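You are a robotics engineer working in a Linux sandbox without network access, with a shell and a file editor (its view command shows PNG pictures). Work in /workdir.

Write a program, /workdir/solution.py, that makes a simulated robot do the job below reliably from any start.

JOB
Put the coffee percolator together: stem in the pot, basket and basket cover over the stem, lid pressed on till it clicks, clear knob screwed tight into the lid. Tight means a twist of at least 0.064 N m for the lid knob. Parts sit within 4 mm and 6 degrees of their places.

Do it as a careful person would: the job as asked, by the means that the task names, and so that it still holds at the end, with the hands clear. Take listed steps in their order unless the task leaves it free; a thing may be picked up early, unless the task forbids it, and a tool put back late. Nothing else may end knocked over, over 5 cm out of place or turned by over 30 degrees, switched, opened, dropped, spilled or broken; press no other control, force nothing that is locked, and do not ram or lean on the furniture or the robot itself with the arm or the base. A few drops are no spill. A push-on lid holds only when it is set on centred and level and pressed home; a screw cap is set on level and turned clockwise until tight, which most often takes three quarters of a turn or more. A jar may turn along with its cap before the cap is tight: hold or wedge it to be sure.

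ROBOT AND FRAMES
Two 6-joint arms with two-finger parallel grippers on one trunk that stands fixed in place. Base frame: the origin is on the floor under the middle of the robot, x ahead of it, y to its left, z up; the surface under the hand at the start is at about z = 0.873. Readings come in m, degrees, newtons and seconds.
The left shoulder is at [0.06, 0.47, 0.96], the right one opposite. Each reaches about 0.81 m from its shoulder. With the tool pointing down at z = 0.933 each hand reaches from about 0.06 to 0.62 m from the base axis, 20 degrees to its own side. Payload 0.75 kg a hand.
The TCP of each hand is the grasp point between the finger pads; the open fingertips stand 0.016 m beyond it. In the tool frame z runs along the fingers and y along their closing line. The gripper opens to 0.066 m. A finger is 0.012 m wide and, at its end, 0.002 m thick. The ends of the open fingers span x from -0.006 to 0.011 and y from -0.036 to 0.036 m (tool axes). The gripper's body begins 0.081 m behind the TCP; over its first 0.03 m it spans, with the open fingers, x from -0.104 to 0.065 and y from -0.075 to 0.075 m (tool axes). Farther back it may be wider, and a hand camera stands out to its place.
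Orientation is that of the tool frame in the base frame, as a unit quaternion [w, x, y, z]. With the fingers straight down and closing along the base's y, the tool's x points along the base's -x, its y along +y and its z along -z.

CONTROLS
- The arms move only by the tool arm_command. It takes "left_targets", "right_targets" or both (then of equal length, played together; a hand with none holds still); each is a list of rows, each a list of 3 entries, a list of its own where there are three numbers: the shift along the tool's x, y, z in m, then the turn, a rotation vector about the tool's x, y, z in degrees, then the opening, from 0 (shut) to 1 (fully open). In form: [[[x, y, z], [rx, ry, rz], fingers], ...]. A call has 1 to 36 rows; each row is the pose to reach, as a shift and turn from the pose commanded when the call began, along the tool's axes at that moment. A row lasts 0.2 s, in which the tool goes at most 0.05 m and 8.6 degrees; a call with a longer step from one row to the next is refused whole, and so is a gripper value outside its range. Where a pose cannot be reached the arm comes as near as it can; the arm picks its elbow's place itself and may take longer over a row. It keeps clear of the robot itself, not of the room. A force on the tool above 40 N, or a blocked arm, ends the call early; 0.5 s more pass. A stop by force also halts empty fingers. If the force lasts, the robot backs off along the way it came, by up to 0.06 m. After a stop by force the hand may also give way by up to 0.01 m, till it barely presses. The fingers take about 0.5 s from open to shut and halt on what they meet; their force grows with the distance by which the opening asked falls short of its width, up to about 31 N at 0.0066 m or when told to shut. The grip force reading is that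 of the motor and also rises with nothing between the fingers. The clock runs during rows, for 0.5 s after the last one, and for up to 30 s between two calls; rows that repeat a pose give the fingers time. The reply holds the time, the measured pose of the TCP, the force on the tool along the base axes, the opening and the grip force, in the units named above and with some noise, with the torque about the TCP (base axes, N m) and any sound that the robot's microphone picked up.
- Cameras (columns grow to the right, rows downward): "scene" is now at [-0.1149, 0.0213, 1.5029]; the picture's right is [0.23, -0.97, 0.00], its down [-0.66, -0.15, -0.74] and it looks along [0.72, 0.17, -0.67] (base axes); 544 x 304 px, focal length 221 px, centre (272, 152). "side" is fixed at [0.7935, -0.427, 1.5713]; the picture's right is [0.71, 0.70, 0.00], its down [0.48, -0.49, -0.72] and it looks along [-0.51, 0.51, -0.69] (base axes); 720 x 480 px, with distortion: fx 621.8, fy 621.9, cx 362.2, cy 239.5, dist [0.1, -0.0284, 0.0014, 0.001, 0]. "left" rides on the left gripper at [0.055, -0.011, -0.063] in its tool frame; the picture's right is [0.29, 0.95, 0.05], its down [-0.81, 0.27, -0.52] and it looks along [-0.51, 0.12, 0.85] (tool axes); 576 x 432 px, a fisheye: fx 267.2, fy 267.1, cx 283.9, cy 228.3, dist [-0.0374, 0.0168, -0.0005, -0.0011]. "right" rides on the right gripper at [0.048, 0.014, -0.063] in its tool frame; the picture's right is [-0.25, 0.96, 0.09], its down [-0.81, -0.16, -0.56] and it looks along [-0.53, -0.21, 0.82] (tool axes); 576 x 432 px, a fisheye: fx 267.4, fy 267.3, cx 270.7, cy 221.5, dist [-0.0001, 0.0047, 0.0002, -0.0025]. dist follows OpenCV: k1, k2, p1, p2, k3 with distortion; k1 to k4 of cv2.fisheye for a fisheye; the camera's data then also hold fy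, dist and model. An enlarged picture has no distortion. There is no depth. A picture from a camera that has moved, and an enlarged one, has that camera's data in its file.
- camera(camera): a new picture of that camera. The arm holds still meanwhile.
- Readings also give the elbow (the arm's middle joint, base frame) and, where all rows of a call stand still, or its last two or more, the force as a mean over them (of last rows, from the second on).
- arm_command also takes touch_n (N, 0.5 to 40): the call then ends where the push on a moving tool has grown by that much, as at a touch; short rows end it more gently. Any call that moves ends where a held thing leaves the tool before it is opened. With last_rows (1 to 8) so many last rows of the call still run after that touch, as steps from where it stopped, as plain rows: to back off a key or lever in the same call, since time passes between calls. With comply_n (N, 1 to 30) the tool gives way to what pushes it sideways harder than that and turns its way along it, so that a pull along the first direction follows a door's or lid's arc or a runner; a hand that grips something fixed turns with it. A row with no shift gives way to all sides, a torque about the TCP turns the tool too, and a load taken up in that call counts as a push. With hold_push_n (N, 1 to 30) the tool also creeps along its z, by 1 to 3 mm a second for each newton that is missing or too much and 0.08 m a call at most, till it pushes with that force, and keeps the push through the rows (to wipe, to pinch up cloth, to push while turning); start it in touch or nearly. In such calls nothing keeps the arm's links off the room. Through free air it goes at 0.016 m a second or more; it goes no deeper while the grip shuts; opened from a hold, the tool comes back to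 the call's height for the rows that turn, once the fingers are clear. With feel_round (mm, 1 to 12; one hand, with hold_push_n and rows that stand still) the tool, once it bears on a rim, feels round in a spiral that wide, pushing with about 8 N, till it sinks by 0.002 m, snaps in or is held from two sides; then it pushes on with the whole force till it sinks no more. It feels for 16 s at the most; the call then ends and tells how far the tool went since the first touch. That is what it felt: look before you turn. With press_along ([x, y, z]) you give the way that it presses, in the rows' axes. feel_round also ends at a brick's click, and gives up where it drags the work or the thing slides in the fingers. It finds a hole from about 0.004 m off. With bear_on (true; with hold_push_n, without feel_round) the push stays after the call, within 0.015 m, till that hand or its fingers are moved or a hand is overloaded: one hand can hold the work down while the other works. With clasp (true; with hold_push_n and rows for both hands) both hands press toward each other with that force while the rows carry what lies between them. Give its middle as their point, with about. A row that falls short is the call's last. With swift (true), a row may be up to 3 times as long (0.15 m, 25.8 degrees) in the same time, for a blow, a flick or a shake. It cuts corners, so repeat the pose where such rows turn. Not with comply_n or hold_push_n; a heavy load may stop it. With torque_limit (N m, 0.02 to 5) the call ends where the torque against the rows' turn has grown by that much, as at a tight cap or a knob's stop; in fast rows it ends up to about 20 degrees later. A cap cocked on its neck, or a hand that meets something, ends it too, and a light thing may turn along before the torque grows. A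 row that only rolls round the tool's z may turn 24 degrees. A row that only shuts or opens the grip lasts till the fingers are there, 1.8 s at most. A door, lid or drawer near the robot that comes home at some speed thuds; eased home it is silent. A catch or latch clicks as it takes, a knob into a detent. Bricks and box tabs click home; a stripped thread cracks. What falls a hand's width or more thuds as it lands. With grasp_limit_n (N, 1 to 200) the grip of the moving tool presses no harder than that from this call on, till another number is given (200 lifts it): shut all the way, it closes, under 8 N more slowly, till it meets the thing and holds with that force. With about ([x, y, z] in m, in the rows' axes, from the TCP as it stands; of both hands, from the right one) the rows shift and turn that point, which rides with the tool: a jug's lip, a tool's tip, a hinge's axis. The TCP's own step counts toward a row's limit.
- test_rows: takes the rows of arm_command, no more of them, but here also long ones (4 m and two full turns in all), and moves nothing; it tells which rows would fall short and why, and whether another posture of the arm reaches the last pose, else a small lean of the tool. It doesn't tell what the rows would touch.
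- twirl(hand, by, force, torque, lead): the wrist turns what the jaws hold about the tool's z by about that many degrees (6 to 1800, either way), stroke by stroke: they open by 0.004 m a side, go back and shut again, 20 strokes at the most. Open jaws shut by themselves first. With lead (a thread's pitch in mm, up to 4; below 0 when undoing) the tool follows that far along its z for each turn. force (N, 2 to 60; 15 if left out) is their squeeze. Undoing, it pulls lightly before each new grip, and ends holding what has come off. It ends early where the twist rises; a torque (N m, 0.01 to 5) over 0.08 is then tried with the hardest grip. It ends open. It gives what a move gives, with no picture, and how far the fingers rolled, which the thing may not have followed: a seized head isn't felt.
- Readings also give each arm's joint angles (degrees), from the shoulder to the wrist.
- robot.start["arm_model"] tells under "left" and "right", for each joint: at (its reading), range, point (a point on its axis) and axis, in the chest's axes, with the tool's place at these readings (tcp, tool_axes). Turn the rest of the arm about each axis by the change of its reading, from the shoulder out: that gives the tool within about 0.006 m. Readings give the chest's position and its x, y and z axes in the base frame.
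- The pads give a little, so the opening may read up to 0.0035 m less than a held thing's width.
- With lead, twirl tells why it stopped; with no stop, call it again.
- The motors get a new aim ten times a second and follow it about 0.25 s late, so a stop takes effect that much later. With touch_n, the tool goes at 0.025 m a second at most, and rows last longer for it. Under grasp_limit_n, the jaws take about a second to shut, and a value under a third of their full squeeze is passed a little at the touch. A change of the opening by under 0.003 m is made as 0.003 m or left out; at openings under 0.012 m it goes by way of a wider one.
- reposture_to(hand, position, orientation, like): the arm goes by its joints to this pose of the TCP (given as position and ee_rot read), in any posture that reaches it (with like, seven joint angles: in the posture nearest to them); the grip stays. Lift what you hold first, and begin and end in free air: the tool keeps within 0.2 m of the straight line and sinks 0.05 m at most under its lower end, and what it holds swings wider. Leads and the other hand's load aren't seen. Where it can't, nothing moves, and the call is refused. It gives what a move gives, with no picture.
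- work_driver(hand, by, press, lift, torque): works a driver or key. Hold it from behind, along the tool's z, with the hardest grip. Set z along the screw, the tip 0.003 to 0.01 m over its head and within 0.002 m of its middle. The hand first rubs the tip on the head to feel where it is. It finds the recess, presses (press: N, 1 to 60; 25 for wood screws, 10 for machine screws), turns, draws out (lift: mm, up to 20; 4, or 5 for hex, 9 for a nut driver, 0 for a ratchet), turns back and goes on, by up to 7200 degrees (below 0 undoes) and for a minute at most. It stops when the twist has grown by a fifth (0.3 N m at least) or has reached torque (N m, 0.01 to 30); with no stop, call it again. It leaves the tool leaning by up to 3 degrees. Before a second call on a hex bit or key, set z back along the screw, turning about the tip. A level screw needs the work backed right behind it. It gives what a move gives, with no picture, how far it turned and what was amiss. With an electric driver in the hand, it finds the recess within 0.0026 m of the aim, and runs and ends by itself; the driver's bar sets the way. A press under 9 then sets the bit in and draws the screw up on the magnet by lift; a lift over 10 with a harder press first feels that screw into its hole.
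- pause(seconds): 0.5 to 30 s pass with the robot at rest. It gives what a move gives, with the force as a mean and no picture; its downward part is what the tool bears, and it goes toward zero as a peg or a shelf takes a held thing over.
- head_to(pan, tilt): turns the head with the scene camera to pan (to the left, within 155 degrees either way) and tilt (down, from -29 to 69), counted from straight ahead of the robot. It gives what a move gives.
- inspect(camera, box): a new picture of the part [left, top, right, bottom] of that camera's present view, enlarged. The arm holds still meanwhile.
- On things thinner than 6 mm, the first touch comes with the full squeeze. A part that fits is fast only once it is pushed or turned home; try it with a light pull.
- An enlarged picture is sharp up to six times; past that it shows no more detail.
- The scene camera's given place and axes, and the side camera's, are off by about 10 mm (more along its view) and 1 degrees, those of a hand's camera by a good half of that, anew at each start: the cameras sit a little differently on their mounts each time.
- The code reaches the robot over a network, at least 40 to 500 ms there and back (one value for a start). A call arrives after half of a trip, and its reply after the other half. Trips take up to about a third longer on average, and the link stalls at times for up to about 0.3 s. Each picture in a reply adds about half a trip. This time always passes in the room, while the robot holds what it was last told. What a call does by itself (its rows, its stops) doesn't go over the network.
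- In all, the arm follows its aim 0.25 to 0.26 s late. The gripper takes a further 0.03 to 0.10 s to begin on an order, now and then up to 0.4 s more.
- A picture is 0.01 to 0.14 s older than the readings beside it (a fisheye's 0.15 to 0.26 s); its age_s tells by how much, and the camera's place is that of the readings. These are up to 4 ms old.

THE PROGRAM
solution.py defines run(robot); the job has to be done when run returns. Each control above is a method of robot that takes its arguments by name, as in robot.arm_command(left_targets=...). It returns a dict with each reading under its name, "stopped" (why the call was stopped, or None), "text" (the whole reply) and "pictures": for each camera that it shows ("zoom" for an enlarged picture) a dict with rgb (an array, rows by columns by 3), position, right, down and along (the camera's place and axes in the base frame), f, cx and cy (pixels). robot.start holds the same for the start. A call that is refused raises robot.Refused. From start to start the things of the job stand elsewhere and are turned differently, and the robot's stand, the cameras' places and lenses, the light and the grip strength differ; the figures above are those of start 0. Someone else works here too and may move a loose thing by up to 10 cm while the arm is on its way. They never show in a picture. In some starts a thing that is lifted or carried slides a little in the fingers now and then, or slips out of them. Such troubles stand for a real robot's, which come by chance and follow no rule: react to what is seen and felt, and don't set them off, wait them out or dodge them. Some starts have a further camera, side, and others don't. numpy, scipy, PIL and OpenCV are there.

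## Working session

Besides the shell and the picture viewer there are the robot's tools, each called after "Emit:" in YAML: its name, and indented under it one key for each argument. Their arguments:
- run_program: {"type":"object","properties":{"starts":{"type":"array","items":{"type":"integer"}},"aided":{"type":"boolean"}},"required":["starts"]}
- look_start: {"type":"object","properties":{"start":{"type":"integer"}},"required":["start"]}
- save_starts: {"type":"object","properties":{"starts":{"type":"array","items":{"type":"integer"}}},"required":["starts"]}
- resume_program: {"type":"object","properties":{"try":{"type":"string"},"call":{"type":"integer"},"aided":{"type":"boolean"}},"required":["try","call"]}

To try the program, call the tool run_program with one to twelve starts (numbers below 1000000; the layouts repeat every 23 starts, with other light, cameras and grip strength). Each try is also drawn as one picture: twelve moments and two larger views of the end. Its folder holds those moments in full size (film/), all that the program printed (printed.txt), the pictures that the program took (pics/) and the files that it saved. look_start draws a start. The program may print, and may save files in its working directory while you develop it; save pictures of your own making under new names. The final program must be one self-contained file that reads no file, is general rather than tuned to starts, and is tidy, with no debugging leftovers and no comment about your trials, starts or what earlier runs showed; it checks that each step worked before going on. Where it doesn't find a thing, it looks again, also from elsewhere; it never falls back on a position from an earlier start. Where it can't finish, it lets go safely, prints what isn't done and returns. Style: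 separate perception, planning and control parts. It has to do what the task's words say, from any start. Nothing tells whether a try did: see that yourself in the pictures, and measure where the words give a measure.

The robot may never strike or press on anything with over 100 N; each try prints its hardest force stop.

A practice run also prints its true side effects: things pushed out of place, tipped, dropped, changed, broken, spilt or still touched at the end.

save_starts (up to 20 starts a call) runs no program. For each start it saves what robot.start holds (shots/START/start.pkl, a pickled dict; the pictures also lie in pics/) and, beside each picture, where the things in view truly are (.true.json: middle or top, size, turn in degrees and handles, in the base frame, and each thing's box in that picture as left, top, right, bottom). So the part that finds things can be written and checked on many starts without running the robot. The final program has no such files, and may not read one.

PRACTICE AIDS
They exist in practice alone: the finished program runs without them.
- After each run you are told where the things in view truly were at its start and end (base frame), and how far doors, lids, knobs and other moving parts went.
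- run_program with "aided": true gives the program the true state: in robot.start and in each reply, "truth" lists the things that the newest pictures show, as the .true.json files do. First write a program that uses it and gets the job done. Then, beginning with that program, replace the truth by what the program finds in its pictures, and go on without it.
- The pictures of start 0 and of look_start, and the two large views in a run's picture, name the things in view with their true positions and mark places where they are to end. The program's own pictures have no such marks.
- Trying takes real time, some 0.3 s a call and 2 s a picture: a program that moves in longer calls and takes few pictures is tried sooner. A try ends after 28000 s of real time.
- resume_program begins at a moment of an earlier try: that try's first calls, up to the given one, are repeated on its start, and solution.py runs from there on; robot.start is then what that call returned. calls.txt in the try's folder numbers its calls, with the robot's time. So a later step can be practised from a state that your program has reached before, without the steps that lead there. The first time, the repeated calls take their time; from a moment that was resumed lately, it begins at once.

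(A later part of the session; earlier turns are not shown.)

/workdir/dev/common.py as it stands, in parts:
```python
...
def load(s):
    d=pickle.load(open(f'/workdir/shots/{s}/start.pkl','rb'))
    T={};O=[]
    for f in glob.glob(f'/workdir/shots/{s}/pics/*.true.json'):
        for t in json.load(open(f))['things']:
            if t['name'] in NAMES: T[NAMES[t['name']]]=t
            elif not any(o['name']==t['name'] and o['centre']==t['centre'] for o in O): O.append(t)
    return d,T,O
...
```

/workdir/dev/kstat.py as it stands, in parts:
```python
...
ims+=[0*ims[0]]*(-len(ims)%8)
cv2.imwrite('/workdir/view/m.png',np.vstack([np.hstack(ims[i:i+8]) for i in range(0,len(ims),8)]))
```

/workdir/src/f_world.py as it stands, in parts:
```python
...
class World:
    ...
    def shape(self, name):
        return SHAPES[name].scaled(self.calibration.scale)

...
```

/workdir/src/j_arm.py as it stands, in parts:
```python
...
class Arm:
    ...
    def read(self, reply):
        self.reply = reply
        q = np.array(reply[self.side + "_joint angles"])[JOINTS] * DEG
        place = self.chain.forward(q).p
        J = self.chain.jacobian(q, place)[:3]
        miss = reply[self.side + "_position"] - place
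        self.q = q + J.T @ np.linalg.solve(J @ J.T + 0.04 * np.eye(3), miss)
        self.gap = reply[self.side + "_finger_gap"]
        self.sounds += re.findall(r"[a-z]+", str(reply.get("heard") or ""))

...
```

View /workdir/runs/073_start257/film.png

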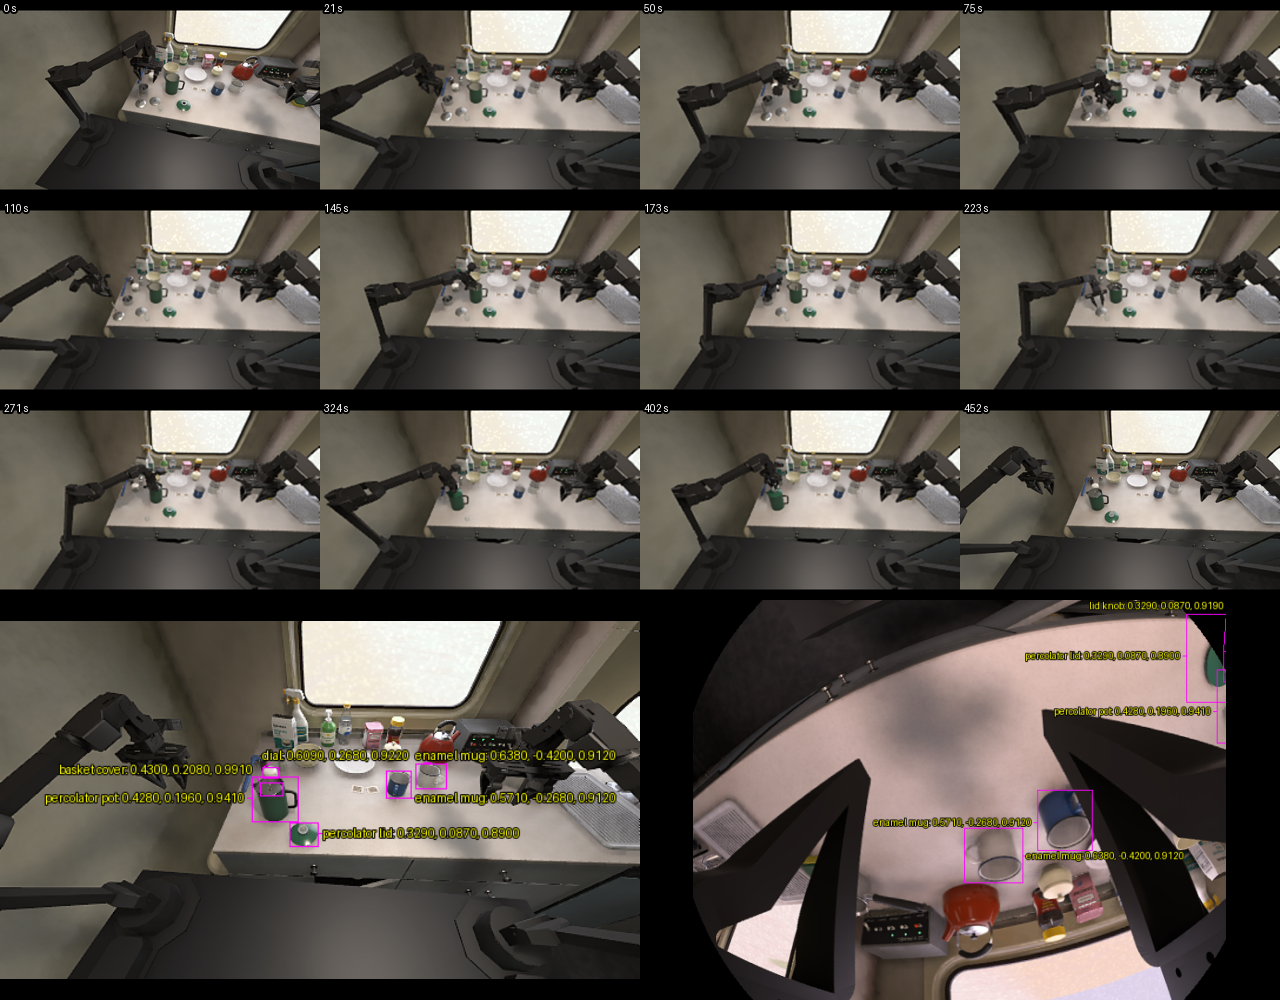

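```bash
cd /workdir/runs/073_start257; sed -n 150,260p calls.txt | awk '{printf "%s:%s:%s  ", $1,$2,substr($4,1,3)} END{print ""}'; ls pics | grep png | tail -50 | tr '\n' ' '; ls film; cat printed.txt
```

```text
150:298.2:arm  151:298.3:ins  152:304.2:arm  153:304.4:ins  154:304.9:ins  155:307.7:arm  156:307.9:ins  157:310.8:arm  158:312.6:arm  159:314.6:arm  160:315.6:arm  161:317.3:arm  162:318.4:arm  163:319.4:arm  164:320.5:arm  165:322.9:arm  166:324.4:arm  167:325.8:arm  168:327.3:arm  169:328.7:arm  170:330.2:arm  171:331.7:arm  172:334.2:arm  173:339.0:arm  174:339.1:ins  175:340.9:arm  176:342.7:arm  177:343.8:arm  178:344.9:arm  179:346.9:arm  180:348.4:arm  181:349.6:arm  182:351.5:arm  183:351.6:ins  184:357.8:arm  185:357.9:ins  186:358.4:ins  187:358.9:ins  188:361.2:arm  189:362.7:arm  190:363.7:arm  191:365.0:arm  192:366.4:arm  193:367.7:arm  194:368.8:arm  195:369.8:arm  196:371.1:arm  197:372.6:arm  198:373.8:arm  199:375.1:arm  200:376.5:arm  201:377.6:arm  202:378.7:arm  203:379.7:arm  204:380.8:arm  205:381.8:arm  206:383.3:arm  207:385.2:arm  208:386.3:arm  209:388.4:arm  210:391.1:arm  211:393.4:arm  212:393.6:ins  213:395.3:arm  214:397.0:arm  215:398.0:arm  216:399.1:arm  217:400.5:arm  218:401.8:arm  219:403.1:arm  220:403.2:ins  221:405.4:arm  222:405.6:ins  223:406.1:ins  224:411.6:arm  225:411.7:ins  226:411.9:ins  227:412.1:ins  228:412.4:ins  229:413.8:ins  230:414.5:ins  231:414.8:ins  232:415.0:ins  233:415.2:ins  234:416.6:ins  235:416.9:ins  236:417.1:ins  237:417.3:ins  238:418.8:ins  239:419.5:ins  240:419.8:ins  241:420.0:ins  242:420.2:ins  243:421.6:ins  244:422.3:ins  245:422.5:ins  246:422.7:ins  247:422.9:ins  248:424.3:ins  249:424.6:ins  250:424.8:ins  251:425.0:ins  252:434.4:arm  253:434.5:ins  254:437.0:arm  255:439.3:arm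  256:442.2:arm  257:442.4:ins  258:444.1:arm  259:446.0:arm  260:452.4:arm  
144_zoom.png 145_zoom.png 147_zoom.png 155_zoom.png 156_zoom.png 158_zoom.png 169_zoom.png 172_zoom.png 178_zoom.png 180_zoom.png 181_zoom.png 184_zoom.png 203_zoom.png 213_zoom.png 215_zoom.png 216_zoom.png 217_zoom.png 244_zoom.png 253_zoom.png 255_zoom.png 256_zoom.png 258_zoom.png 259_zoom.png 260_zoom.png 261_zoom.png 262_zoom.png 263_zoom.png 264_zoom.png 265_zoom.png 266_zoom.png 267_zoom.png 268_zoom.png 269_zoom.png 270_zoom.png 271_zoom.png 272_zoom.png 273_zoom.png 274_zoom.png 275_zoom.png 276_zoom.png 277_zoom.png 278_zoom.png 279_zoom.png 280_zoom.png 281_zoom.png 283_zoom.png 284_zoom.png 285_zoom.png 287_zoom.png 291_zoom.png 00_0s.png
01_21s.png
02_50s.png
03_75s.png
04_110s.png
05_145s.png
06_173s.png
07_223s.png
08_271s.png
09_324s.png
10_402s.png
11_452s.png
Not done: the knob is not fitted; the knob is not screwed tight; the pot cannot be found
```

```bash
cd /workdir/runs/073_start257; python3 - <<'E'
import cv2,numpy as np,json
ims=[]
for n in [181,184,203,213,215,216,217,244,253,255,256,262,287,291]:
    i=cv2.imread(f'pics/{n}_zoom.png'); k=300/max(i.shape[:2]); i=cv2.resize(i,None,fx=k,fy=k); o=np.zeros((300,300,3),np.uint8); o[:i.shape[0],:i.shape[1]]=i
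    d=json.load(open(f'pics/{n}_zoom.json')); print(n,np.round(d['position'],3),{k:v for k,v in d.items() if k in('time','age_s')})
    cv2.putText(o,str(n),(3,18),0,0.6,(0,255,255),2); ims.append(o)
ims+=[0*ims[0]]*(-len(ims)%5)
cv2.imwrite('/workdir/view/m.png',np.vstack([np.hstack(ims[i:i+5]) for i in range(0,len(ims),5)]))
E
cat /workdir/src/j_arm.py
```

```text
181 [0.312 0.216 1.126] {'age_s': 0.214}
184 [0.367 0.248 1.124] {'age_s': 0.197}
203 [0.264 0.145 1.013] {'age_s': 0.205}
213 [0.266 0.146 0.992] {'age_s': 0.204}
215 [0.398 0.25  1.169] {'age_s': 0.185}
216 [0.398 0.25  1.169] {'age_s': 0.196}
217 [0.398 0.25  1.169] {'age_s': 0.187}
244 [0.375 0.226 1.167] {'age_s': 0.213}
253 [0.376 0.228 1.138] {'age_s': 0.211}
255 [0.406 0.229 1.169] {'age_s': 0.197}
256 [0.406 0.229 1.169] {'age_s': 0.195}
262 [0.228 0.417 1.212] {'age_s': 0.185}
287 [0.273 0.108 0.995] {'age_s': 0.186}
291 [0.27  0.114 1.022] {'age_s': 0.203}
# ---------------------------------------------------------------------------
# Control: one arm
# ---------------------------------------------------------------------------

SAG = np.array([0, 0.165, 0.147, 1.05, 1.0, 0]) * DEG
FRICTION = np.array([0.27, 0.22, 0.35, 0.17, 0.13, 0.3]) * DEG
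FRICTION_PER_LOAD = np.array([0, 0.07, 0, 0, 0, 0]) * DEG
COMPLIANCE = np.array([0.29, 0.29, 0.29, 1.15, 1.15, 1.15]) * DEG
SCATTER_ONWARD = np.array([0.08, 0.10, 0.13, 0.15, 0.15, 0.15]) * DEG
SCATTER_BACK = np.array([0.12, 0.22, 0.33, 0.17, 0.17, 0.17]) * DEG


class Trouble(Exception):
    """A step did not go as it should."""


class Missing(Trouble):
    """A part is not where it was believed to be."""

    def __init__(self, name):
        super().__init__(f"the {name} is not where it was expected")
        self.name = name


class Arm:
    """Moves one arm in the calibrated frame, allowing for the sag and friction of its joints."""

    def __init__(self, robot, side, calibration):
        self.robot, self.side, self.calibration = robot, side, calibration
        self.chain = calibration.chains[side]
        self.sounds = []
        self.read(robot.start)
        self.opening = self.gap
        self.sense, self.friction = np.zeros(6), FRICTION.copy()
        self.resync()

    def read(self, reply):
        self.reply = reply
        q = np.array(reply[self.side + "_joint angles"])[JOINTS] * DEG
        place = self.chain.forward(q).p
        J = self.chain.jacobian(q, place)[:3]
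        miss = reply[self.side + "_position"] - place
        self.q = q + J.T @ np.linalg.solve(J @ J.T + 0.04 * np.eye(3), miss)
        self.gap = reply[self.side + "_finger_gap"]
        self.sounds += re.findall(r"[a-z]+", str(reply.get("heard") or ""))

    def resync(self):
        """Guesses the motors' aim afresh, after the robot has changed it by itself."""
        self.aim, self.unsure = self.q + self.lag(self.q, 0), np.ones(6, bool)

    def lag(self, q, sense):
        load = self.chain.gravity(q)
        return sense * (self.friction + FRICTION_PER_LOAD * abs(load)) - SAG * load

    @property
    def tool(self):
        return self.calibration.tool(self.side, self.q)

    def joints_for(self, tool):
        q = self.chain.inverse(tool)
        if q is None:
            raise Trouble(f"the {self.side} arm cannot reach {np.round(tool.p, 3)}")
        return q - self.calibration.offsets(self.side)

    def send(self, aims):
        """Plays rows through these aims of the motors."""
        base = self.chain.forward(self.aim).inverse()
        poses = [base @ self.chain.forward(aim) for aim in aims]
        fingers = float(np.clip(self.opening / FULL_GAP, 0, 1))
        rows = [[pose.p.tolist(), (turn_vector(pose.R) / DEG).tolist(), fingers] for pose in poses]
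        self.read(self.robot.arm_command(**{self.side + "_targets": rows}))
        self.aim = aims[-1]
        if self.reply["stopped"]:
            self.resync()
            raise Trouble(f"the {self.side} arm was stopped: {self.reply['stopped']}")

    def rows_between(self, a, b, pace):
        step = self.chain.forward(a).step_to(self.chain.forward(b))
        share = max(norm(step[:3]) / pace, norm(step[3:]) / (7 * DEG), abs(b - a).max() / (8 * DEG))
        if share <= 1:
            return [b]
        marks = np.linspace(a, b, int(np.ceil(1.1 * share)) + 1)
        return [row for p, q in zip(marks, marks[1:]) for row in self.rows_between(p, q, 1.2 * pace)]

    def follow(self, path, pace=0.025, free=True):
        """Goes through a path of joint angles, by at most pace a row."""
        start, last, aims = self.q, self.q, [self.aim]
        for q in path:
            moving = abs(q - last) > 0.04 * DEG
            self.sense = np.where(moving, np.sign(q - last), self.sense)
            last = np.where(moving, q, last)
            aim = np.where(moving, q + self.lag(q, self.sense), aims[-1])
            aims += self.rows_between(aims[-1], aim, pace)
        aims = aims[1:] + aims[-1:]
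        for first in range(0, len(aims), 36):
            self.send(aims[first:first + 36])
        if free:
            self.learn_lag(last != start, abs(self.q - start) > 0.3 * DEG)

    def learn_lag(self, driven, moved):
        """Takes in how far the driven joints came to rest behind their aim."""
        surplus = driven * (self.aim - self.q - self.lag(self.q, self.sense))
        lesson = 0.25 * surplus * ~self.unsure
        self.aim = self.aim - np.where(self.unsure, surplus, lesson)
        self.friction = np.clip(self.friction + self.sense * lesson, FRICTION - 0.25 * DEG,
                                FRICTION + 0.25 * DEG)
        self.unsure &= ~moved

    def line(self, goal, pace=0.02, free=True):
        """Takes the tool straight to a pose."""
        self.follow([self.joints_for(pose) for pose in poses_between(self.tool, goal)], pace, free)

    def miss(self, goal, point):
        """Shift of a point of the tool, and turn, that are left to the goal."""
        return np.r_[goal.to_world(point) - self.tool.to_world(point), self.tool.step_to(goal)[3:]]

    def nudge(self, goal, point, across, height, free=True):
        """One small move toward the goal, by those joints that promise the least error."""
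        weights = 1 / np.r_[across, across, height, [1.2 * DEG] * 3]
        miss = self.miss(goal, point) * weights
        J = self.chain.jacobian(self.q + self.calibration.offsets(self.side), self.tool.to_world(point))
        J *= weights[:, None]
        options = []
        for used in lattice(*[[0, 1]] * 6)[1:]:
            A = J * used
            step = np.linalg.solve(A.T @ A + np.eye(6) / (3 * DEG) ** 2, A.T @ miss)
            scatter = np.where(step * self.sense > 0, SCATTER_ONWARD, SCATTER_BACK)
            left = norm(miss - A @ step)
            options.append((left > 0.75 * norm(miss), left ** 2 + ((A * scatter) ** 2).sum(), step))
        self.follow([self.q + min(options, key=lambda option: option[:2])[2]], 3 * MM, free)

    def settle(self, goal, point, across, height, tries=8):
        """Corrects till a point of the tool is where the goal has it; returns what is left."""
        for _ in range(tries):
            miss = self.miss(goal, point)
            if norm(miss[:2]) < across and abs(miss[2]) < height and norm(miss[3:]) < 2 * DEG:
                break
            self.nudge(goal, point, across, height)
        return self.miss(goal, point)[:3]

    def grip(self, opening):
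        self.opening = opening
        self.send([self.aim] * 3)

    def shut(self):
        for _ in range(2):
            self.grip(0)

    def pushing(self, q, point, force):
        """The aim at which the arm, held up at q, pushes straight down on a point with that force."""
        lever = self.chain.jacobian(q + self.calibration.offsets(self.side), point)[2]
        return q + self.lag(q, 0) - COMPLIANCE * lever * force

    def twist(self):
        """The torque about the vertical that the tool feels."""
        return self.reply[self.side + "_wrist_torque"][2]
```

View /workdir/view/m.png

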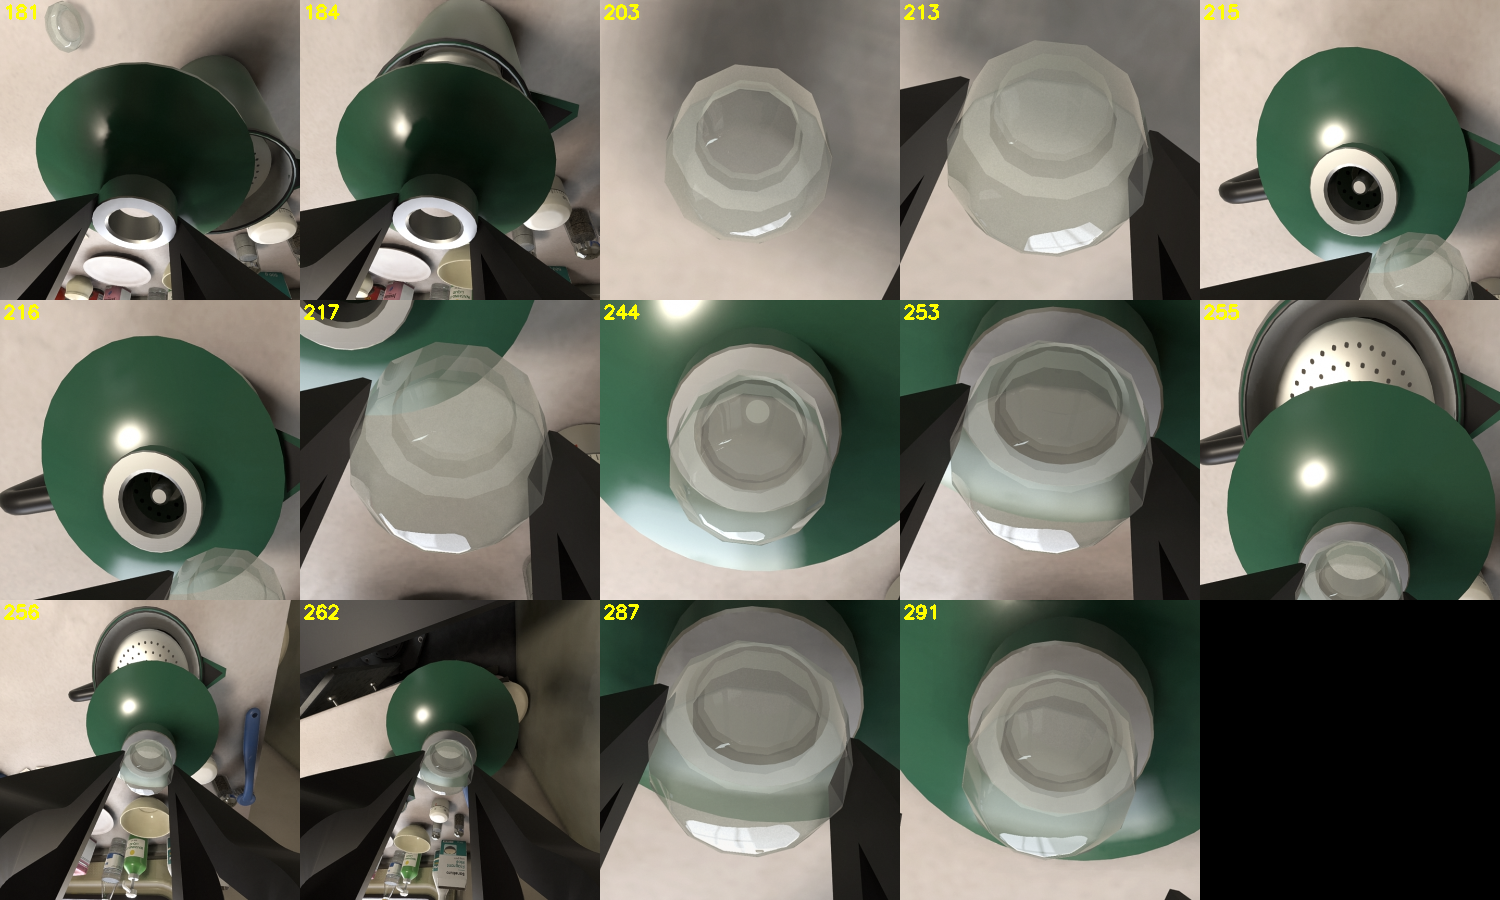

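```bash
cd /workdir; cat dev/t_pop.py; grep -h "!! pop" runs/*/log.txt | wc -l; grep -l "!! pop" runs/*/log.txt; cat > solution.py <<'E'
def run(robot):
    s=robot.start
    print({k:s.get(k) for k in ('time','heard','stopped','left_position','left_contact_force','left_finger_gap')})
E
```

```text
def run(robot):
    J=restored(robot,'/workdir/runs/027_start0/state_c232.pkl'); a=J.worker.arm; n=[0]
    def rep(s,r,*x):
        if s.opening==0 and n[0]<14: n[0]+=1; r=s.reply; t=truth(robot,'left'); print(r['left_contact_force'],r['left_wrist_torque'],s.gap,r.get('heard'),t['pot'][1:],t['lid'][1:],t['knob'])
    after(Arm,'send',rep); J.worker.turn_knob([])
1
runs/027_start0/log.txt
```

Emit:
resume_program:
  try: "073_start257"
  call: 197

```text
start 257: the program ran to its end; ended at 373 s after 0 calls; force stops 0; side effects: perc knob is still touched; picture: runs/074_start257/film.png
truly, at the start (base frame, m): percolator pot middle [0.513, 0.063, 0.941], turned -94.0 degrees; percolator stem middle [0.324, 0.269, 0.945], turned 164.0 degrees; percolator basket middle [0.456, 0.29, 0.896], turned -93.0 degrees; basket cover middle [0.37, 0.173, 0.884], turned -68.0 degrees; percolator lid middle [0.382, -0.037, 0.89], turned 97.0 degrees; lid knob middle [0.307, 0.115, 0.888], turned -174.0 degrees; dial middle [0.609, 0.268, 0.922], turned to 0.0 degrees (shut 0.0, open 355.0); kitchen timer middle [0.609, 0.268, 0.891], turned -82.0 degrees; enamel mug middle [0.571, -0.268, 0.912], turned 158.0 degrees; enamel mug middle [0.638, -0.42, 0.912], turned -127.0 degrees; utensil drawer middle [0.434, 0.053, 0.744], slid to 0.0 (shut 0.0, open 0.36); salt shaker middle [0.694, 0.234, 0.915], turned -35.0 degrees
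truly, at the end (base frame, m): percolator pot middle [0.429, 0.196, 0.941], turned -95.0 degrees; percolator stem middle [0.431, 0.208, 0.949], turned 54.0 degrees; percolator basket middle [0.431, 0.208, 0.963], turned 136.0 degrees; basket cover middle [0.431, 0.208, 0.991], turned 20.0 degrees; percolator lid middle [0.43, 0.208, 1.019], turned 118.0 degrees; lid knob middle [0.429, 0.208, 1.048], turned -153.0 degrees; dial middle [0.609, 0.268, 0.922], turned to 0.0 degrees (shut 0.0, open 355.0); kitchen timer middle [0.609, 0.268, 0.891], turned -82.0 degrees; salt shaker middle [0.694, 0.234, 0.915], turned -35.0 degrees; pepper shaker middle [0.684, 0.318, 0.915], turned -87.0 degrees; dish brush middle [0.641, 0.373, 0.893], turned 3.0 degrees; utensil drawer middle [0.434, 0.053, 0.744], slid to 0.0 (shut 0.0, open 0.36); cereal bowl middle [0.743, 0.123, 0.91], turned -119.0 degrees; tea bag middle [0.582, -0.113, 0.877]; enamel mug middle [0.571, -0.268, 0.912], turned 158.0 degrees; enamel mug middle [0.638, -0.42, 0.912], turned -127.0 degrees
truly, parts that move: dial turns from 0 (shut) to 355 (open) degrees: 0 at the start, 0 to 0 on the way, 0 at the end; utensil drawer slides from 0 (shut) to 360 (open) mm: 0 at the start, 0 to 0 on the way, 0 at the end
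{'time': 372.6, 'heard': None, 'stopped': None, 'left_position': [0.43, 0.2051, 1.0604], 'left_contact_force': [6.9, -4.5, 7.4], 'left_finger_gap': 0.0294}
```

```bash
cd /workdir; cp solution.py dev/peek.py; cp snap/solution_final4.py solution.py
```

```text
(no output)
```

```bash
cd /workdir && md5sum solution.py snap/solution_final4.py && cat src/n_job.py
```

```text
fb227601170350278e55d1951856c7a0  solution.py
fb227601170350278e55d1951856c7a0  snap/solution_final4.py
# ---------------------------------------------------------------------------
# The job
# ---------------------------------------------------------------------------

# The parts of each stage, and how far from the shoulder the pot should, and may, stand for them.
STAGES = [(("stem", "basket", "cover"), 0.53, 0.6), (("lid", "knob"), 0.45, 0.485)]


class Job(Crew):
    """Has the hands put the parts together, and gets over troubles on the way."""

    def __init__(self, robot):
        super().__init__(robot)
        self.missing, self.elusive, self.recharted = set(), set(), set()
        self.moved, self.twists = [], []
        self.surveyed = self.upset = self.tight = False

    def relocate(self, name, pot_spot):
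        """Moves a part to where the working hand gets at it, off the pot's way; tells whether it could."""
        if self.moved.count(name) > 4:
            return False
        if upturned(self.world, name):
            return self.turn_over(name, pot_spot)
        plans = [(*hand.planner.relocation(name, self.worker.planner, pot_spot), hand) for hand in self.hands]
        cost, spot, hand = min(plans, key=lambda plan: plan[0] + (not plan[2].calibrated))
        if cost < np.inf:
            grip = self.ready(hand).planner.grip(name, spot)[1]
            if not grip:
                raise Trouble(f"there is no way to move the {name}")
            lay = self.world.lies(name)
            hand.pick(name, grip)
            hand.set_down(spot)
            self.moved.append(name)
            if lay and name == "knob":
                self.missing.add(name)
        return cost < np.inf

    def turn_over(self, name, pot_spot):
        """Turns an upturned part over, to be sought anew; tells whether a hand could."""
        def plan(hand):
            return hand.planner.turning_over(name, self.worker.planner, pot_spot)

        hand = min(self.hands, key=lambda hand: plan(hand)[0] + (not hand.calibrated))
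        if way := plan(self.ready(hand))[1]:
            hand.turn_over(name, *way)
            self.moved.append(name)
            self.missing.add(name)
        return bool(way)

    def bring_pot(self, name):
        """One step toward having the pot near enough to fit that part; tells whether it made one.

        If no known spot is near enough, the counter is looked over anew, once for each part.
        """
        foot = self.world.poses["pot"].p
        names, wanted, limit = next(stage for stage in STAGES if name in stage[0])
        bearable = wanted + 0.02 if name == "stem" and "pot" not in self.moved else limit + 0.01
        planners = [hand.planner for hand in self.hands]
        spot, mover, blockers = plan_pot_move(planners, names, (wanted, limit, bearable))
        if self.worker.planner.reach(spot) > limit + 0.01 and name not in self.recharted:
            self.recharted.add(name)
            self.head_view = self.clear_view()
            self.chart()
            return True
        if blockers:
            return any(self.relocate(blocker, spot) for blocker in blockers)
        if norm(spot - foot) > 0.01:
            self.ready(self.hands[mover]).draw_pot(spot)
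            self.moved.append("pot")
        return norm(spot - foot) > 0.01

    def fetch(self, name):
        """One step toward having that part in the working hand, with the pot near enough.

        A part that there is no way to take is sought anew.
        """
        world, hand = self.world, self.worker
        if not world.in_pot(name) and self.bring_pot(name):
            return
        cost, grip = hand.planner.grip(name)
        awkward = cost > 4 + 6 * self.moved.count(name) or (world.lies(name) and not world.in_pot(name))
        if awkward and self.relocate(name, world.poses["pot"].p):
            return
        if grip:
            self.ready(hand).pick(name, grip)
        elif not any(self.relocate(other, world.poses["pot"].p) for other in world.crowding(name)):
            self.missing.add(name)
            raise Trouble(f"there is no way to take the {name}")

    def fit(self, name):
        self.worker.set_in(name)
        if name == "lid":
            self.worker.press_home()
        self.worker.let_go(0.06)

    def is_home(self, name):
        """Whether a part in the pot sits right. That is heard of the lid, and felt of the knob as it is turned."""
        world, hand = self.world, self.ready(self.worker)
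        if name in ("lid", "knob"):
            if hand.lid_clicked():
                world.put(name, world.seat(name))
            return hand.lid_clicked()
        if world.lies(name) or norm(world.poses[name].p - world.seat(name).p) > 0.025:
            return False
        if norm(hand.arm.tool.p - world.body("pot").top) > 0.12:
            hand.face(world.body("pot").top, "pot")
        return hand.seated(name)

    def tighten(self):
        """One stroke on the knob. If it jams early, or a hard push does not make it take, it is set in afresh."""
        world, hand, twists = self.world, self.ready(self.worker), self.twists
        if not hand.grip_knob():
            del world.poses[world.fitted.pop()]
            twists.clear()
            self.elusive.add("knob")
            raise Missing("knob")
        hard = len(twists) == 3 * STROKE
        tight = hand.turn_knob(twists, 18 if hard else 9) and not hard
        if len(twists) < HALF_TURN or (len(twists) >= 6 * STROKE and not tight):
            if not hand.take_off_knob():
                raise Trouble("the knob neither comes tight nor comes off")
            twists.clear()
            self.elusive.add("knob")
            self.put_aside(hand)
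        elif tight:
            if not hand.lid_clicked():
                raise Trouble("the lid has come loose")
            self.tight = True

    def put_aside(self, hand):
        spot = hand.planner.resting_place(hand.load, hand.held, self.worker.planner)
        if spot is None:
            raise Trouble(f"there is no place to set the {hand.load} down")
        hand.set_down(spot)

    def recover(self):
        """After a trouble: notes what a hand has lost, and frees the hands, unless only the pot has moved."""
        world = self.world
        for hand in self.hands:
            name = hand.load
            if name and not hand.feels(name):
                self.missing.add(name)
                self.elusive.add(name)
                world.put(name, world.standing(hand.held_pose().p))
                hand.load = hand.held = None
            if not hand.load:
                hand.back_off()
            elif name == "pot" or norm(hand.held_pose().p - world.seat(name).p) < 5 * MM:
                hand.give_up_load()
            elif not self.missing:
                self.put_aside(hand)
        self.upset = False

    def step(self):
        """Does the next thing that the state of the work calls for."""
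        world = self.world
        name = next((name for name in ORDER if name not in world.fitted), None)
        if self.upset:
            self.recover()
        elif not self.surveyed:
            self.survey()
            self.missing, self.surveyed = self.strayed(), True
        elif self.missing or name not in [*world.poses, self.worker.load, None]:
            self.regain("pot" if "pot" in self.missing else min(self.missing, default=name))
        elif not name:
            self.tighten()
        elif self.worker.load:
            self.fit(name)
        elif world.in_pot(name) and self.is_home(name):
            world.fitted.append(name)
        else:
            self.fetch(name)

    def regain(self, name):
        """Seeks a part; thoroughly if it may have fallen, or has been sought before."""
        world, believed = self.world, self.world.poses.get(name)
        found = self.seek(name, thorough=name in self.elusive)
        self.elusive.add(name)
        if not found:
            raise Trouble(f"the {name} cannot be found")
        self.missing.discard(name)
        world.unmoved = name if believed and norm(world.poses[name].p - believed.p) < 4 * MM else None

    def assemble(self):
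        """Works till the knob is tight or the same trouble keeps coming; returns the troubles met."""
        troubles = []
        for _ in range(120):
            try:
                self.step()
            except (Trouble, self.robot.Refused) as trouble:
                self.upset = True
                if isinstance(trouble, Missing):
                    self.missing.add(trouble.name)
                troubles.append(str(trouble))
            if self.tight or len(troubles) > 25 or (troubles and troubles.count(troubles[-1]) > 5):
                break
        return troubles

    def leave(self):
        """Sets down whatever is still held, and takes the hands clear."""
        for hand in self.hands:
            for release in (self.put_aside, Hand.give_up_load):
                with contextlib.suppress(Trouble, self.robot.Refused):
                    if hand.load:
                        release(hand)
            with contextlib.suppress(Trouble, self.robot.Refused):
                if self.head_view:
                    hand.back_off()
                    hand.park()


def run(robot):
    job = Job(robot)
    troubles = job.assemble()
    job.leave()
    if not job.tight:
        undone = [f"the {name} is not fitted" for name in ORDER if name not in job.world.fitted]
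        print("Not done:", "; ".join([*undone, "the knob is not screwed tight", *troubles[-1:]]))
```

```bash
cd /workdir && cat src/l_skills.py
```

```text
# ---------------------------------------------------------------------------
# Control: taking, setting down and fitting the parts
# ---------------------------------------------------------------------------

TIPS = np.array([0, 0, FINGERTIP])
# The twist that the wrist's own friction shows as, and the twist beyond it to which the knob is tightened (N m).
WRIST_DRAG, TIGHT = 0.09, 0.1
# The knob is turned in steps of 20 degrees; so many make up a stroke, and half a turn.
STROKE, HALF_TURN = 16, 9


class Hand(Scout):
    """A scout that also handles the parts."""

    def take(self, name, hold, yaw, axes=np.eye(3)):
        """Comes down on a part, or into the basket by its opening, and grips it. A skirt is too thin to feel."""
        arm, world = self.arm, self.world
        outward = axes[:, 2] if name == "basket" else UP
        above = outward * (world.shape(name).height - world.length(GRIPS[name][0]) + 0.012)
        arm.opening = opening_for(world, name)
        self.travel(taking(hold, grip_frame(world, name, axes), yaw).shifted(above + outward * 0.012))
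        for _ in range(3):
            moved = self.check_place(name)
            frame = grip_frame(world, name, axes)
            goal = taking(hold, frame, yaw)
            arm.line(goal.shifted(above), 0.008)
            if moved < 5 * MM:
                break
        arm.settle(goal.shifted(above), TIPS, 2 * MM, 4 * MM, 3)
        arm.line(goal, 0.008)
        blocked = norm(arm.miss(goal, TIPS)[:3]) > 6 * MM
        if blocked or norm(arm.settle(goal, TIPS, 1 * MM, 1.2 * MM, 4) / [3.5, 3.5, 5]) > MM:
            raise Trouble(f"the fingers do not get round the {name}")
        arm.shut()
        if not (self.feels(name) or upturned(world, name)):
            raise Trouble(f"the fingers have not got hold of the {name}")
        pose = frame if world.lies(name) else world.poses[name]
        self.load, self.held = name, Body(world.shape(name), arm.tool.inverse() @ pose)

    def feels(self, name):
        width = self.world.length(GRIPS[name][1])
        return max(width - 5 * MM, 1 * MM) < self.arm.gap < width + 3 * MM

    def held_pose(self):
        return self.arm.tool @ self.held.pose

    def pick(self, name, grip):
        """Takes a part and lifts it clear."""
        world = self.world
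        self.take(name, *grip)
        rise = hover_height(world) - world.poses[name].p[2] if world.in_pot(name) else 0.025
        del world.poses[name]
        self.arm.line(self.arm.tool.shifted(UP * rise), 0.01)
        self.check_hold()

    def check_hold(self):
        """Looks at how the part lies in the fingers."""
        if not self.feels(self.load):
            raise Trouble(f"the {self.load} has slipped")
        sighting = (self.sight(self.load, 0.008, self.held_pose(), 5 * DEG)[1]
                    or self.sight(self.load, 0.016, self.held_pose(), 10 * DEG)[1])
        if sighting:
            self.held.pose = self.arm.tool.inverse() @ sighting.pose

    def let_go(self, rise=0.04):
        """Opens the fingers and draws them up off the part."""
        arm, name, pose = self.arm, self.load, self.held_pose()
        self.world.put(name, self.world.standing(pose.p) if self.world.stands(pose) else pose)
        self.load = self.held = None
        arm.grip(opening_for(self.world, name) - 0.007)
        self.lift(rise)

    def lift(self, rise):
        self.arm.line(self.arm.chain.raised(self.arm.tool, self.arm.tool.p[2] + rise), 0.01)

    def back_off(self):
        """Opens the empty fingers a little, and draws them up from whatever they are near."""
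        if not self.parked():
            self.arm.grip(max(self.arm.opening, self.arm.gap + 0.012))
            self.lift(0.04)

    def set_down(self, spot):
        """Stands the held part on the counter."""
        arm, name = self.arm, self.load
        costs = self.planner.standing_costs(name, self.held, Pose(spot))
        if costs.min() == np.inf:
            raise Trouble(f"there is no way to set the {name} down")
        yaw = YAWS[costs.argmin()]
        self.travel(carrying(self.held, spot + UP * 0.025, yaw))
        self.check_hold()
        arm.line(carrying(self.held, spot - UP * 2 * MM, yaw), 0.006, free=False)
        self.let_go()
        self.check_place(name)

    def turn_over(self, name, grip, release):
        """Stands an upturned part on its edge, leaning toward the hand, and draws back so that it tips over."""
        arm = self.arm
        self.take(name, *grip)
        del self.world.poses[name]
        self.lift(0.025)
        if not self.sight(name, 0.01, self.held_pose(), 5 * DEG)[1]:
            raise Trouble(f"the {name} has slipped")
        self.travel(release.shifted(UP * 0.025))
        arm.line(release, 0.006, free=False)
        self.world.put(name, self.world.standing(self.held_pose().p))
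        self.load = self.held = None
        arm.grip(0.016)
        arm.line(release.shifted(-release.axis * 0.06), 0.006)
        self.lift(0.04)

    def draw_pot(self, spot):
        """Takes the pot by its rim, and draws it over the counter with most of its weight borne."""
        grip = self.planner.rim_grip(spot)[1]
        if not grip:
            raise Trouble("there is no way to take the pot")
        self.take("pot", *grip)
        arm, start = self.arm, self.arm.tool
        shift = (spot - self.world.poses["pot"].p) * [1, 1, 0]
        for step, pace in ((UP * 0.01, 0.004), (UP * 0.01 + shift, 0.01), (shift, 0.004)):
            arm.line(start.shifted(step), pace, free=False)
        self.let_go()
        self.check_place("pot", 0.02)

    def aim_for(self, name, yaw):
        """Looks past the held part at what it goes into or over; returns the middle of that one's top."""
        world, mate = self.world, MATES[name]
        for _ in range(3):
            hover = carrying(self.held, np.r_[world.body(mate).top[:2], hover_height(world)], yaw)
            marks = np.vstack([world.body(part).crown() for part in ("pot", mate)])
            self.travel(*itertools.islice(self.planner.asides(self.camera.mount, self.held, hover, marks), 4))
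            if self.check_place("pot") < 8 * MM:
                break
        top = world.body(mate).top
        sighting = mate != "pot" and self.sight(mate, 5 * MM, tilt=1 * DEG)[1]
        return point_at_height(sighting, sighting.shape.height, top[2]) if sighting else top

    def set_in(self, name):
        """Brings the held part down to its seat; the fingers stay shut."""
        arm, world = self.arm, self.world
        cost, yaw, drop = self.planner.fitting(name, self.held)
        if cost == np.inf:
            raise Trouble(f"the {name} cannot be brought to the pot as it is held")
        top = self.aim_for(name, yaw)
        hover = np.r_[top[:2], hover_height(world)]
        depth = top[2] - world.seat(name).p[2] - drop
        self.check_hold()
        for aside in [0 * UP] * 2 + [1.5 * MM * heading(angle) for angle in YAWS[::9]]:
            arm.line(carrying(self.held, hover + aside, yaw), 0.01)
            if not self.held.shape.clear:
                self.check_hold()
            if self.lower(carrying(self.held, top + aside, yaw), depth):
                return
        arm.line(carrying(self.held, hover, yaw), 0.01)
        raise Trouble(f"the {name} does not go down to its seat")

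    def lower(self, entry, depth):
        """Lowers the held part by depth from the pose at which it enters; tells whether it went in.

        A part that hangs on a chamfer is eased toward the middle.
        """
        arm, foot = self.arm, self.held.pose.p
        if self.load == "stem":
            entry, depth = entry.shifted(-UP * (depth - 0.008)), 0.008
        for height, across in ((9 * MM, 1.0 * MM), (3.5 * MM, 0.6 * MM)):
            arm.line(entry.shifted(UP * height), 0.012 if self.load == "stem" else 0.004)
            arm.settle(entry.shifted(UP * height), foot, across, 2 * MM, 6)
        for sunk in sorted({min(depth + 2 * MM, 0.011), depth + 2 * MM}):
            goal = entry.shifted(-UP * sunk)
            arm.line(goal, 0.004 if sunk < 0.012 else 0.008, free=False)
            if -arm.miss(goal, foot)[2] > 6.5 * MM:
                return False
        for _ in range(2):
            miss = arm.miss(goal, foot)
            if -miss[2] > 3.5 * MM and norm(miss[:2]) > 0.7 * MM:
                arm.nudge(goal, foot, 0.6 * MM, 2 * MM, free=False)
        return self.load != "knob" or -arm.miss(goal, foot)[2] < 5.3 * MM

    def lid_clicked(self):
        """Whether the lid has been heard to click home, and not to pop off since."""
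        sounds = [sound for sound in self.arm.sounds if sound in ("snap", "click", "pop")]
        return bool(sounds) and sounds[-1] != "pop"

    def press_home(self):
        """Pushes down what the fingers hold, ever harder, till the lid clicks."""
        arm, q, point = self.arm, self.arm.q, self.arm.tool.to_world(TIPS)
        for force in (6, 12, 16, 19, 22, 25, 28, 31):
            arm.send([arm.pushing(q, point, force)] * 4)
            if self.lid_clicked():
                break
        self.ease_off(force)

    def ease_off(self, force):
        arm = self.arm
        arm.send([arm.pushing(arm.q, arm.tool.to_world(TIPS), share * force) for share in (0.6, 0.3, 0, 0)])
        arm.unsure[:] = True

    def seated(self, name):
        """Looks at a part that has been set in, notes where it is, and tells whether it sits right."""
        world = self.world
        self.check_place("pot")
        seat, shape = world.seat(name), world.shape(name)
        sighting = self.sight(name, 0.008, seat)[1]
        if not sighting:
            raise Missing(name)
        off = point_at_height(sighting, shape.height, seat.p[2] + shape.height) - UP * shape.height - seat.p
        high = sighting.at(shape.pivot)[2] - seat.p[2] - shape.pivot
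        right = (norm(off[:2]) < 4 * MM and angle_between(sighting.pose.axis, UP) < 5 * DEG
                 and (abs(high) < 3.5 * MM or name == "stem"))
        world.put(name, seat.shifted(off * [1, 1, 0]) if right else sighting.pose)
        return right

    def grip_knob(self):
        """Shuts the fingers on the knob in the lid, with the wrist wound back all the way."""
        arm, world = self.arm, self.world
        arm.opening = opening_for(world, "knob")
        if norm(arm.tool.p - self.planner.over_lid(0.005).p) > 0.01:
            self.travel(self.planner.over_lid(0.035), self.planner.over_lid(0.028))
        else:
            arm.follow([arm.joints_for(self.planner.over_lid(0.007))])
        self.check_place("pot", 0.01)
        goal = self.planner.over_lid(0.005)
        arm.line(goal, 0.008)
        arm.settle(goal, TIPS, 0.7 * MM, 1.5 * MM, 5)
        arm.shut()
        return self.feels("knob")

    def turn_knob(self, twists, force):
        """One clockwise stroke of the wrist on the gripped knob, pushing down; tells whether it came tight.

        A knob that is tight before half a turn sits cocked, and is turned back.
        """
        arm, roll = self.arm, np.eye(6)[5] * self.arm.chain.mirror
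        aim, tight = arm.pushing(arm.q, arm.tool.to_world(TIPS), force), False
        arm.send([aim] * 3)
        for angle in np.arange(1, STROKE + 1) * 20 * DEG:
            arm.send([aim + roll * (angle - back) for back in (10 * DEG, 0, 0)])
            twists.append(arm.twist())
            if tight := min(twists[-2:]) > np.percentile(twists + [WRIST_DRAG] * 6, 40) + TIGHT:
                break
        if tight and len(twists) < HALF_TURN:
            arm.send([aim + roll * back for back in np.arange(angle, 0, -10 * DEG)])
        self.ease_off(force)
        if not self.lid_clicked():
            self.press_home()
        arm.grip(opening_for(self.world, "knob"))
        return tight

    def take_off_knob(self):
        """Lifts the knob between the fingers off the lid, unless the lid comes along; tells whether it did."""
        arm, world = self.arm, self.world
        arm.shut()
        start = arm.tool
        self.lift(0.04)
        if not self.sight("lid", 0.008)[1]:
            arm.line(start, 0.006, free=False)
            arm.grip(opening_for(world, "knob"))
            return False
        self.load = world.fitted.pop()
        self.held = Body(world.shape("knob"), start.inverse() @ world.poses.pop("knob"))
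        return True

    def give_up_load(self):
        """Lowers what is held till it rests on something, and lets it go."""
        arm = self.arm
        while (height := self.held_pose().p[2] - self.world.counter) > 1 * MM:
            goal = arm.tool.shifted(-UP * min(height + 2 * MM, 0.012))
            arm.line(goal, 0.006, free=False)
            if arm.tool.p[2] > goal.p[2] + 0.6 * min(height + 2 * MM, 0.012):
                break
        self.let_go()
```

```bash
cd /workdir && ls runs | tail -15 && d=$(ls -d runs/073*257*) && echo $d && ls $d && sed -n 185,225p $d/calls.txt | cut -c1-200; cat dev/peek.py; cat dev/mk.sh; cat dev/t_full.py; cat dev/t_rc.py
```

```text
072_start254
072_start255
073_start256
073_start257
073_start258
073_start259
073_start260
073_start261
073_start262
073_start263
073_start264
073_start265
073_start266
073_start267
074_start257
runs/073_start257
calls.txt
film
film.png
pics
printed.txt
solution.py
185 357.9 s inspect
186 358.4 s inspect
187 358.9 s inspect
188 361.2 s arm_command
189 362.7 s arm_command
190 363.7 s arm_command
191 365.0 s arm_command
192 366.4 s arm_command
193 367.7 s arm_command
194 368.8 s arm_command
195 369.8 s arm_command
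196 371.1 s arm_command
197 372.6 s arm_command
198 373.8 s arm_command
199 375.1 s arm_command
200 376.5 s arm_command
201 377.6 s arm_command
202 378.7 s arm_command
203 379.7 s arm_command
204 380.8 s arm_command
205 381.8 s arm_command
206 383.3 s arm_command
207 385.2 s arm_command
208 386.3 s arm_command
209 388.4 s arm_command
210 391.1 s arm_command
211 393.4 s arm_command
212 393.6 s inspect
213 395.3 s arm_command
214 397.0 s arm_command
215 398.0 s arm_command
216 399.1 s arm_command
217 400.5 s arm_command
218 401.8 s arm_command
219 403.1 s arm_command
220 403.2 s inspect
221 405.4 s arm_command
222 405.6 s inspect
223 406.1 s inspect
224 411.6 s arm_command
225 411.7 s inspect
def run(robot):
    s=robot.start
    print({k:s.get(k) for k in ('time','heard','stopped','left_position','left_contact_force','left_finger_gap')})
#!/bin/bash
cd /workdir; : > solution.py
for f in src/*.py "$@"; do [ -s solution.py ] && printf '\n\n' >> solution.py; cat $f >> solution.py; done
python3 -m py_compile solution.py && wc -l solution.py
trace(Scout,'calibrate','face'); trace(Job,'survey','seek','seek_in_pot','relocate','recover','put_aside')
trace(Hand,'turn_over','take','set_down','draw_pot','set_in','let_go','seated','turn_knob','press_home','give_up_load')
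def after(cls,n,fn):
    f=getattr(cls,n)
    def g(s,*a,**k):
        r=f(s,*a,**k); fn(s,r,*a); return r
    setattr(cls,n,g)
def pit(h): return round(np.arctan2(-h.pose.axis[0],-h.pose.axis[2])/DEG)
after(Arm,'settle',lambda s,r,*a:log('  settle',r/MM))
after(Hand,'take',lambda s,r,n,h,*y:log('  took gap %.1f pitch %d'%(s.arm.gap/MM,pit(h)),'q',s.arm.q/DEG))
after(Hand,'lower',lambda s,r,e,d:log('  lower',r,'miss',s.arm.miss(e.shifted(-UP*d),s.held.pose.p)[:3]/MM,'depth %.1f'%(d/MM),'q',s.arm.q/DEG))
after(Hand,'aim_for',lambda s,r,n,y:log('  aim',(r-s.world.poses['pot'].p)/MM,'potz %.1f'%((s.world.poses['pot'].p[2]-s.world.counter)/MM)))
after(Hand,'turn_knob',lambda s,r,t,f:log('  twists',r,len(t),[round(x*100) for x in t[-16:]]))
after(Hand,'seated',lambda s,r,n:log('  seated',n,r))
after(Scout,'face',lambda s,r,*a:r or log('  face False'))
after(Job,'survey',lambda s,r:dump(s,'survey'))
LAST=[0]; after(Camera,'look',lambda s,r,*a:LAST.__setitem__(0,r))
_examine=Scout.examine
def examine(s,name,place,tilts,reach):
    DEPTH[0]+=1; v,g=_examine(s,name,place,tilts,reach); DEPTH[0]-=1; S=s.screens(name)
    snap(v,[g] if g else [],S,'exam_'+name); keep(v,'exam_'+name,name=name,scale=s.calibration.scale,place=place,tilts=tilts,reach=reach,screens=[flat(x) for x in S])
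    log(f'  v{NP[0]} examine {name}',g and f'sc {g.score:.2f} sh {g.shown:.2f} {g.middle/MM} tilt {angle_between(UP,g.pose.axis)/DEG:.0f} way {bearing(g.pose.axis)/DEG:.0f}'); return v,g
Scout.examine=examine
_step=Job.step
def step(s):
    if s.surveyed and not any(h.load for h in s.hands) and not s.upset: dump(s,'c%03d'%CALLS[0])
    try: _step(s)
    except Trouble as e:
        if not getattr(e,'seen',0): log('TROUBLE',e)
        raise
Job.step=step
_run=run
def run(robot):
    _run(Counting(robot)); log('END')
_step=Job.step
def step(s):
    if s.surveyed and not any(h.load for h in s.hands) and not s.upset: dump(s,'c%03d'%CALLS[0])
    try: _step(s)
    except Trouble as e:
        if not getattr(e,'seen',0): log('TROUBLE',e)
        raise
Job.step=step
trace(Job,'chart')
def run(robot):
    J=restored(robot,'/workdir/runs/070_start235/state_c212.pkl'); J.moved=['pot','pot']; J.worker.arm.sounds.append('snap')
    t=J.assemble(); J.leave(); log('END',t,J.tight)
```

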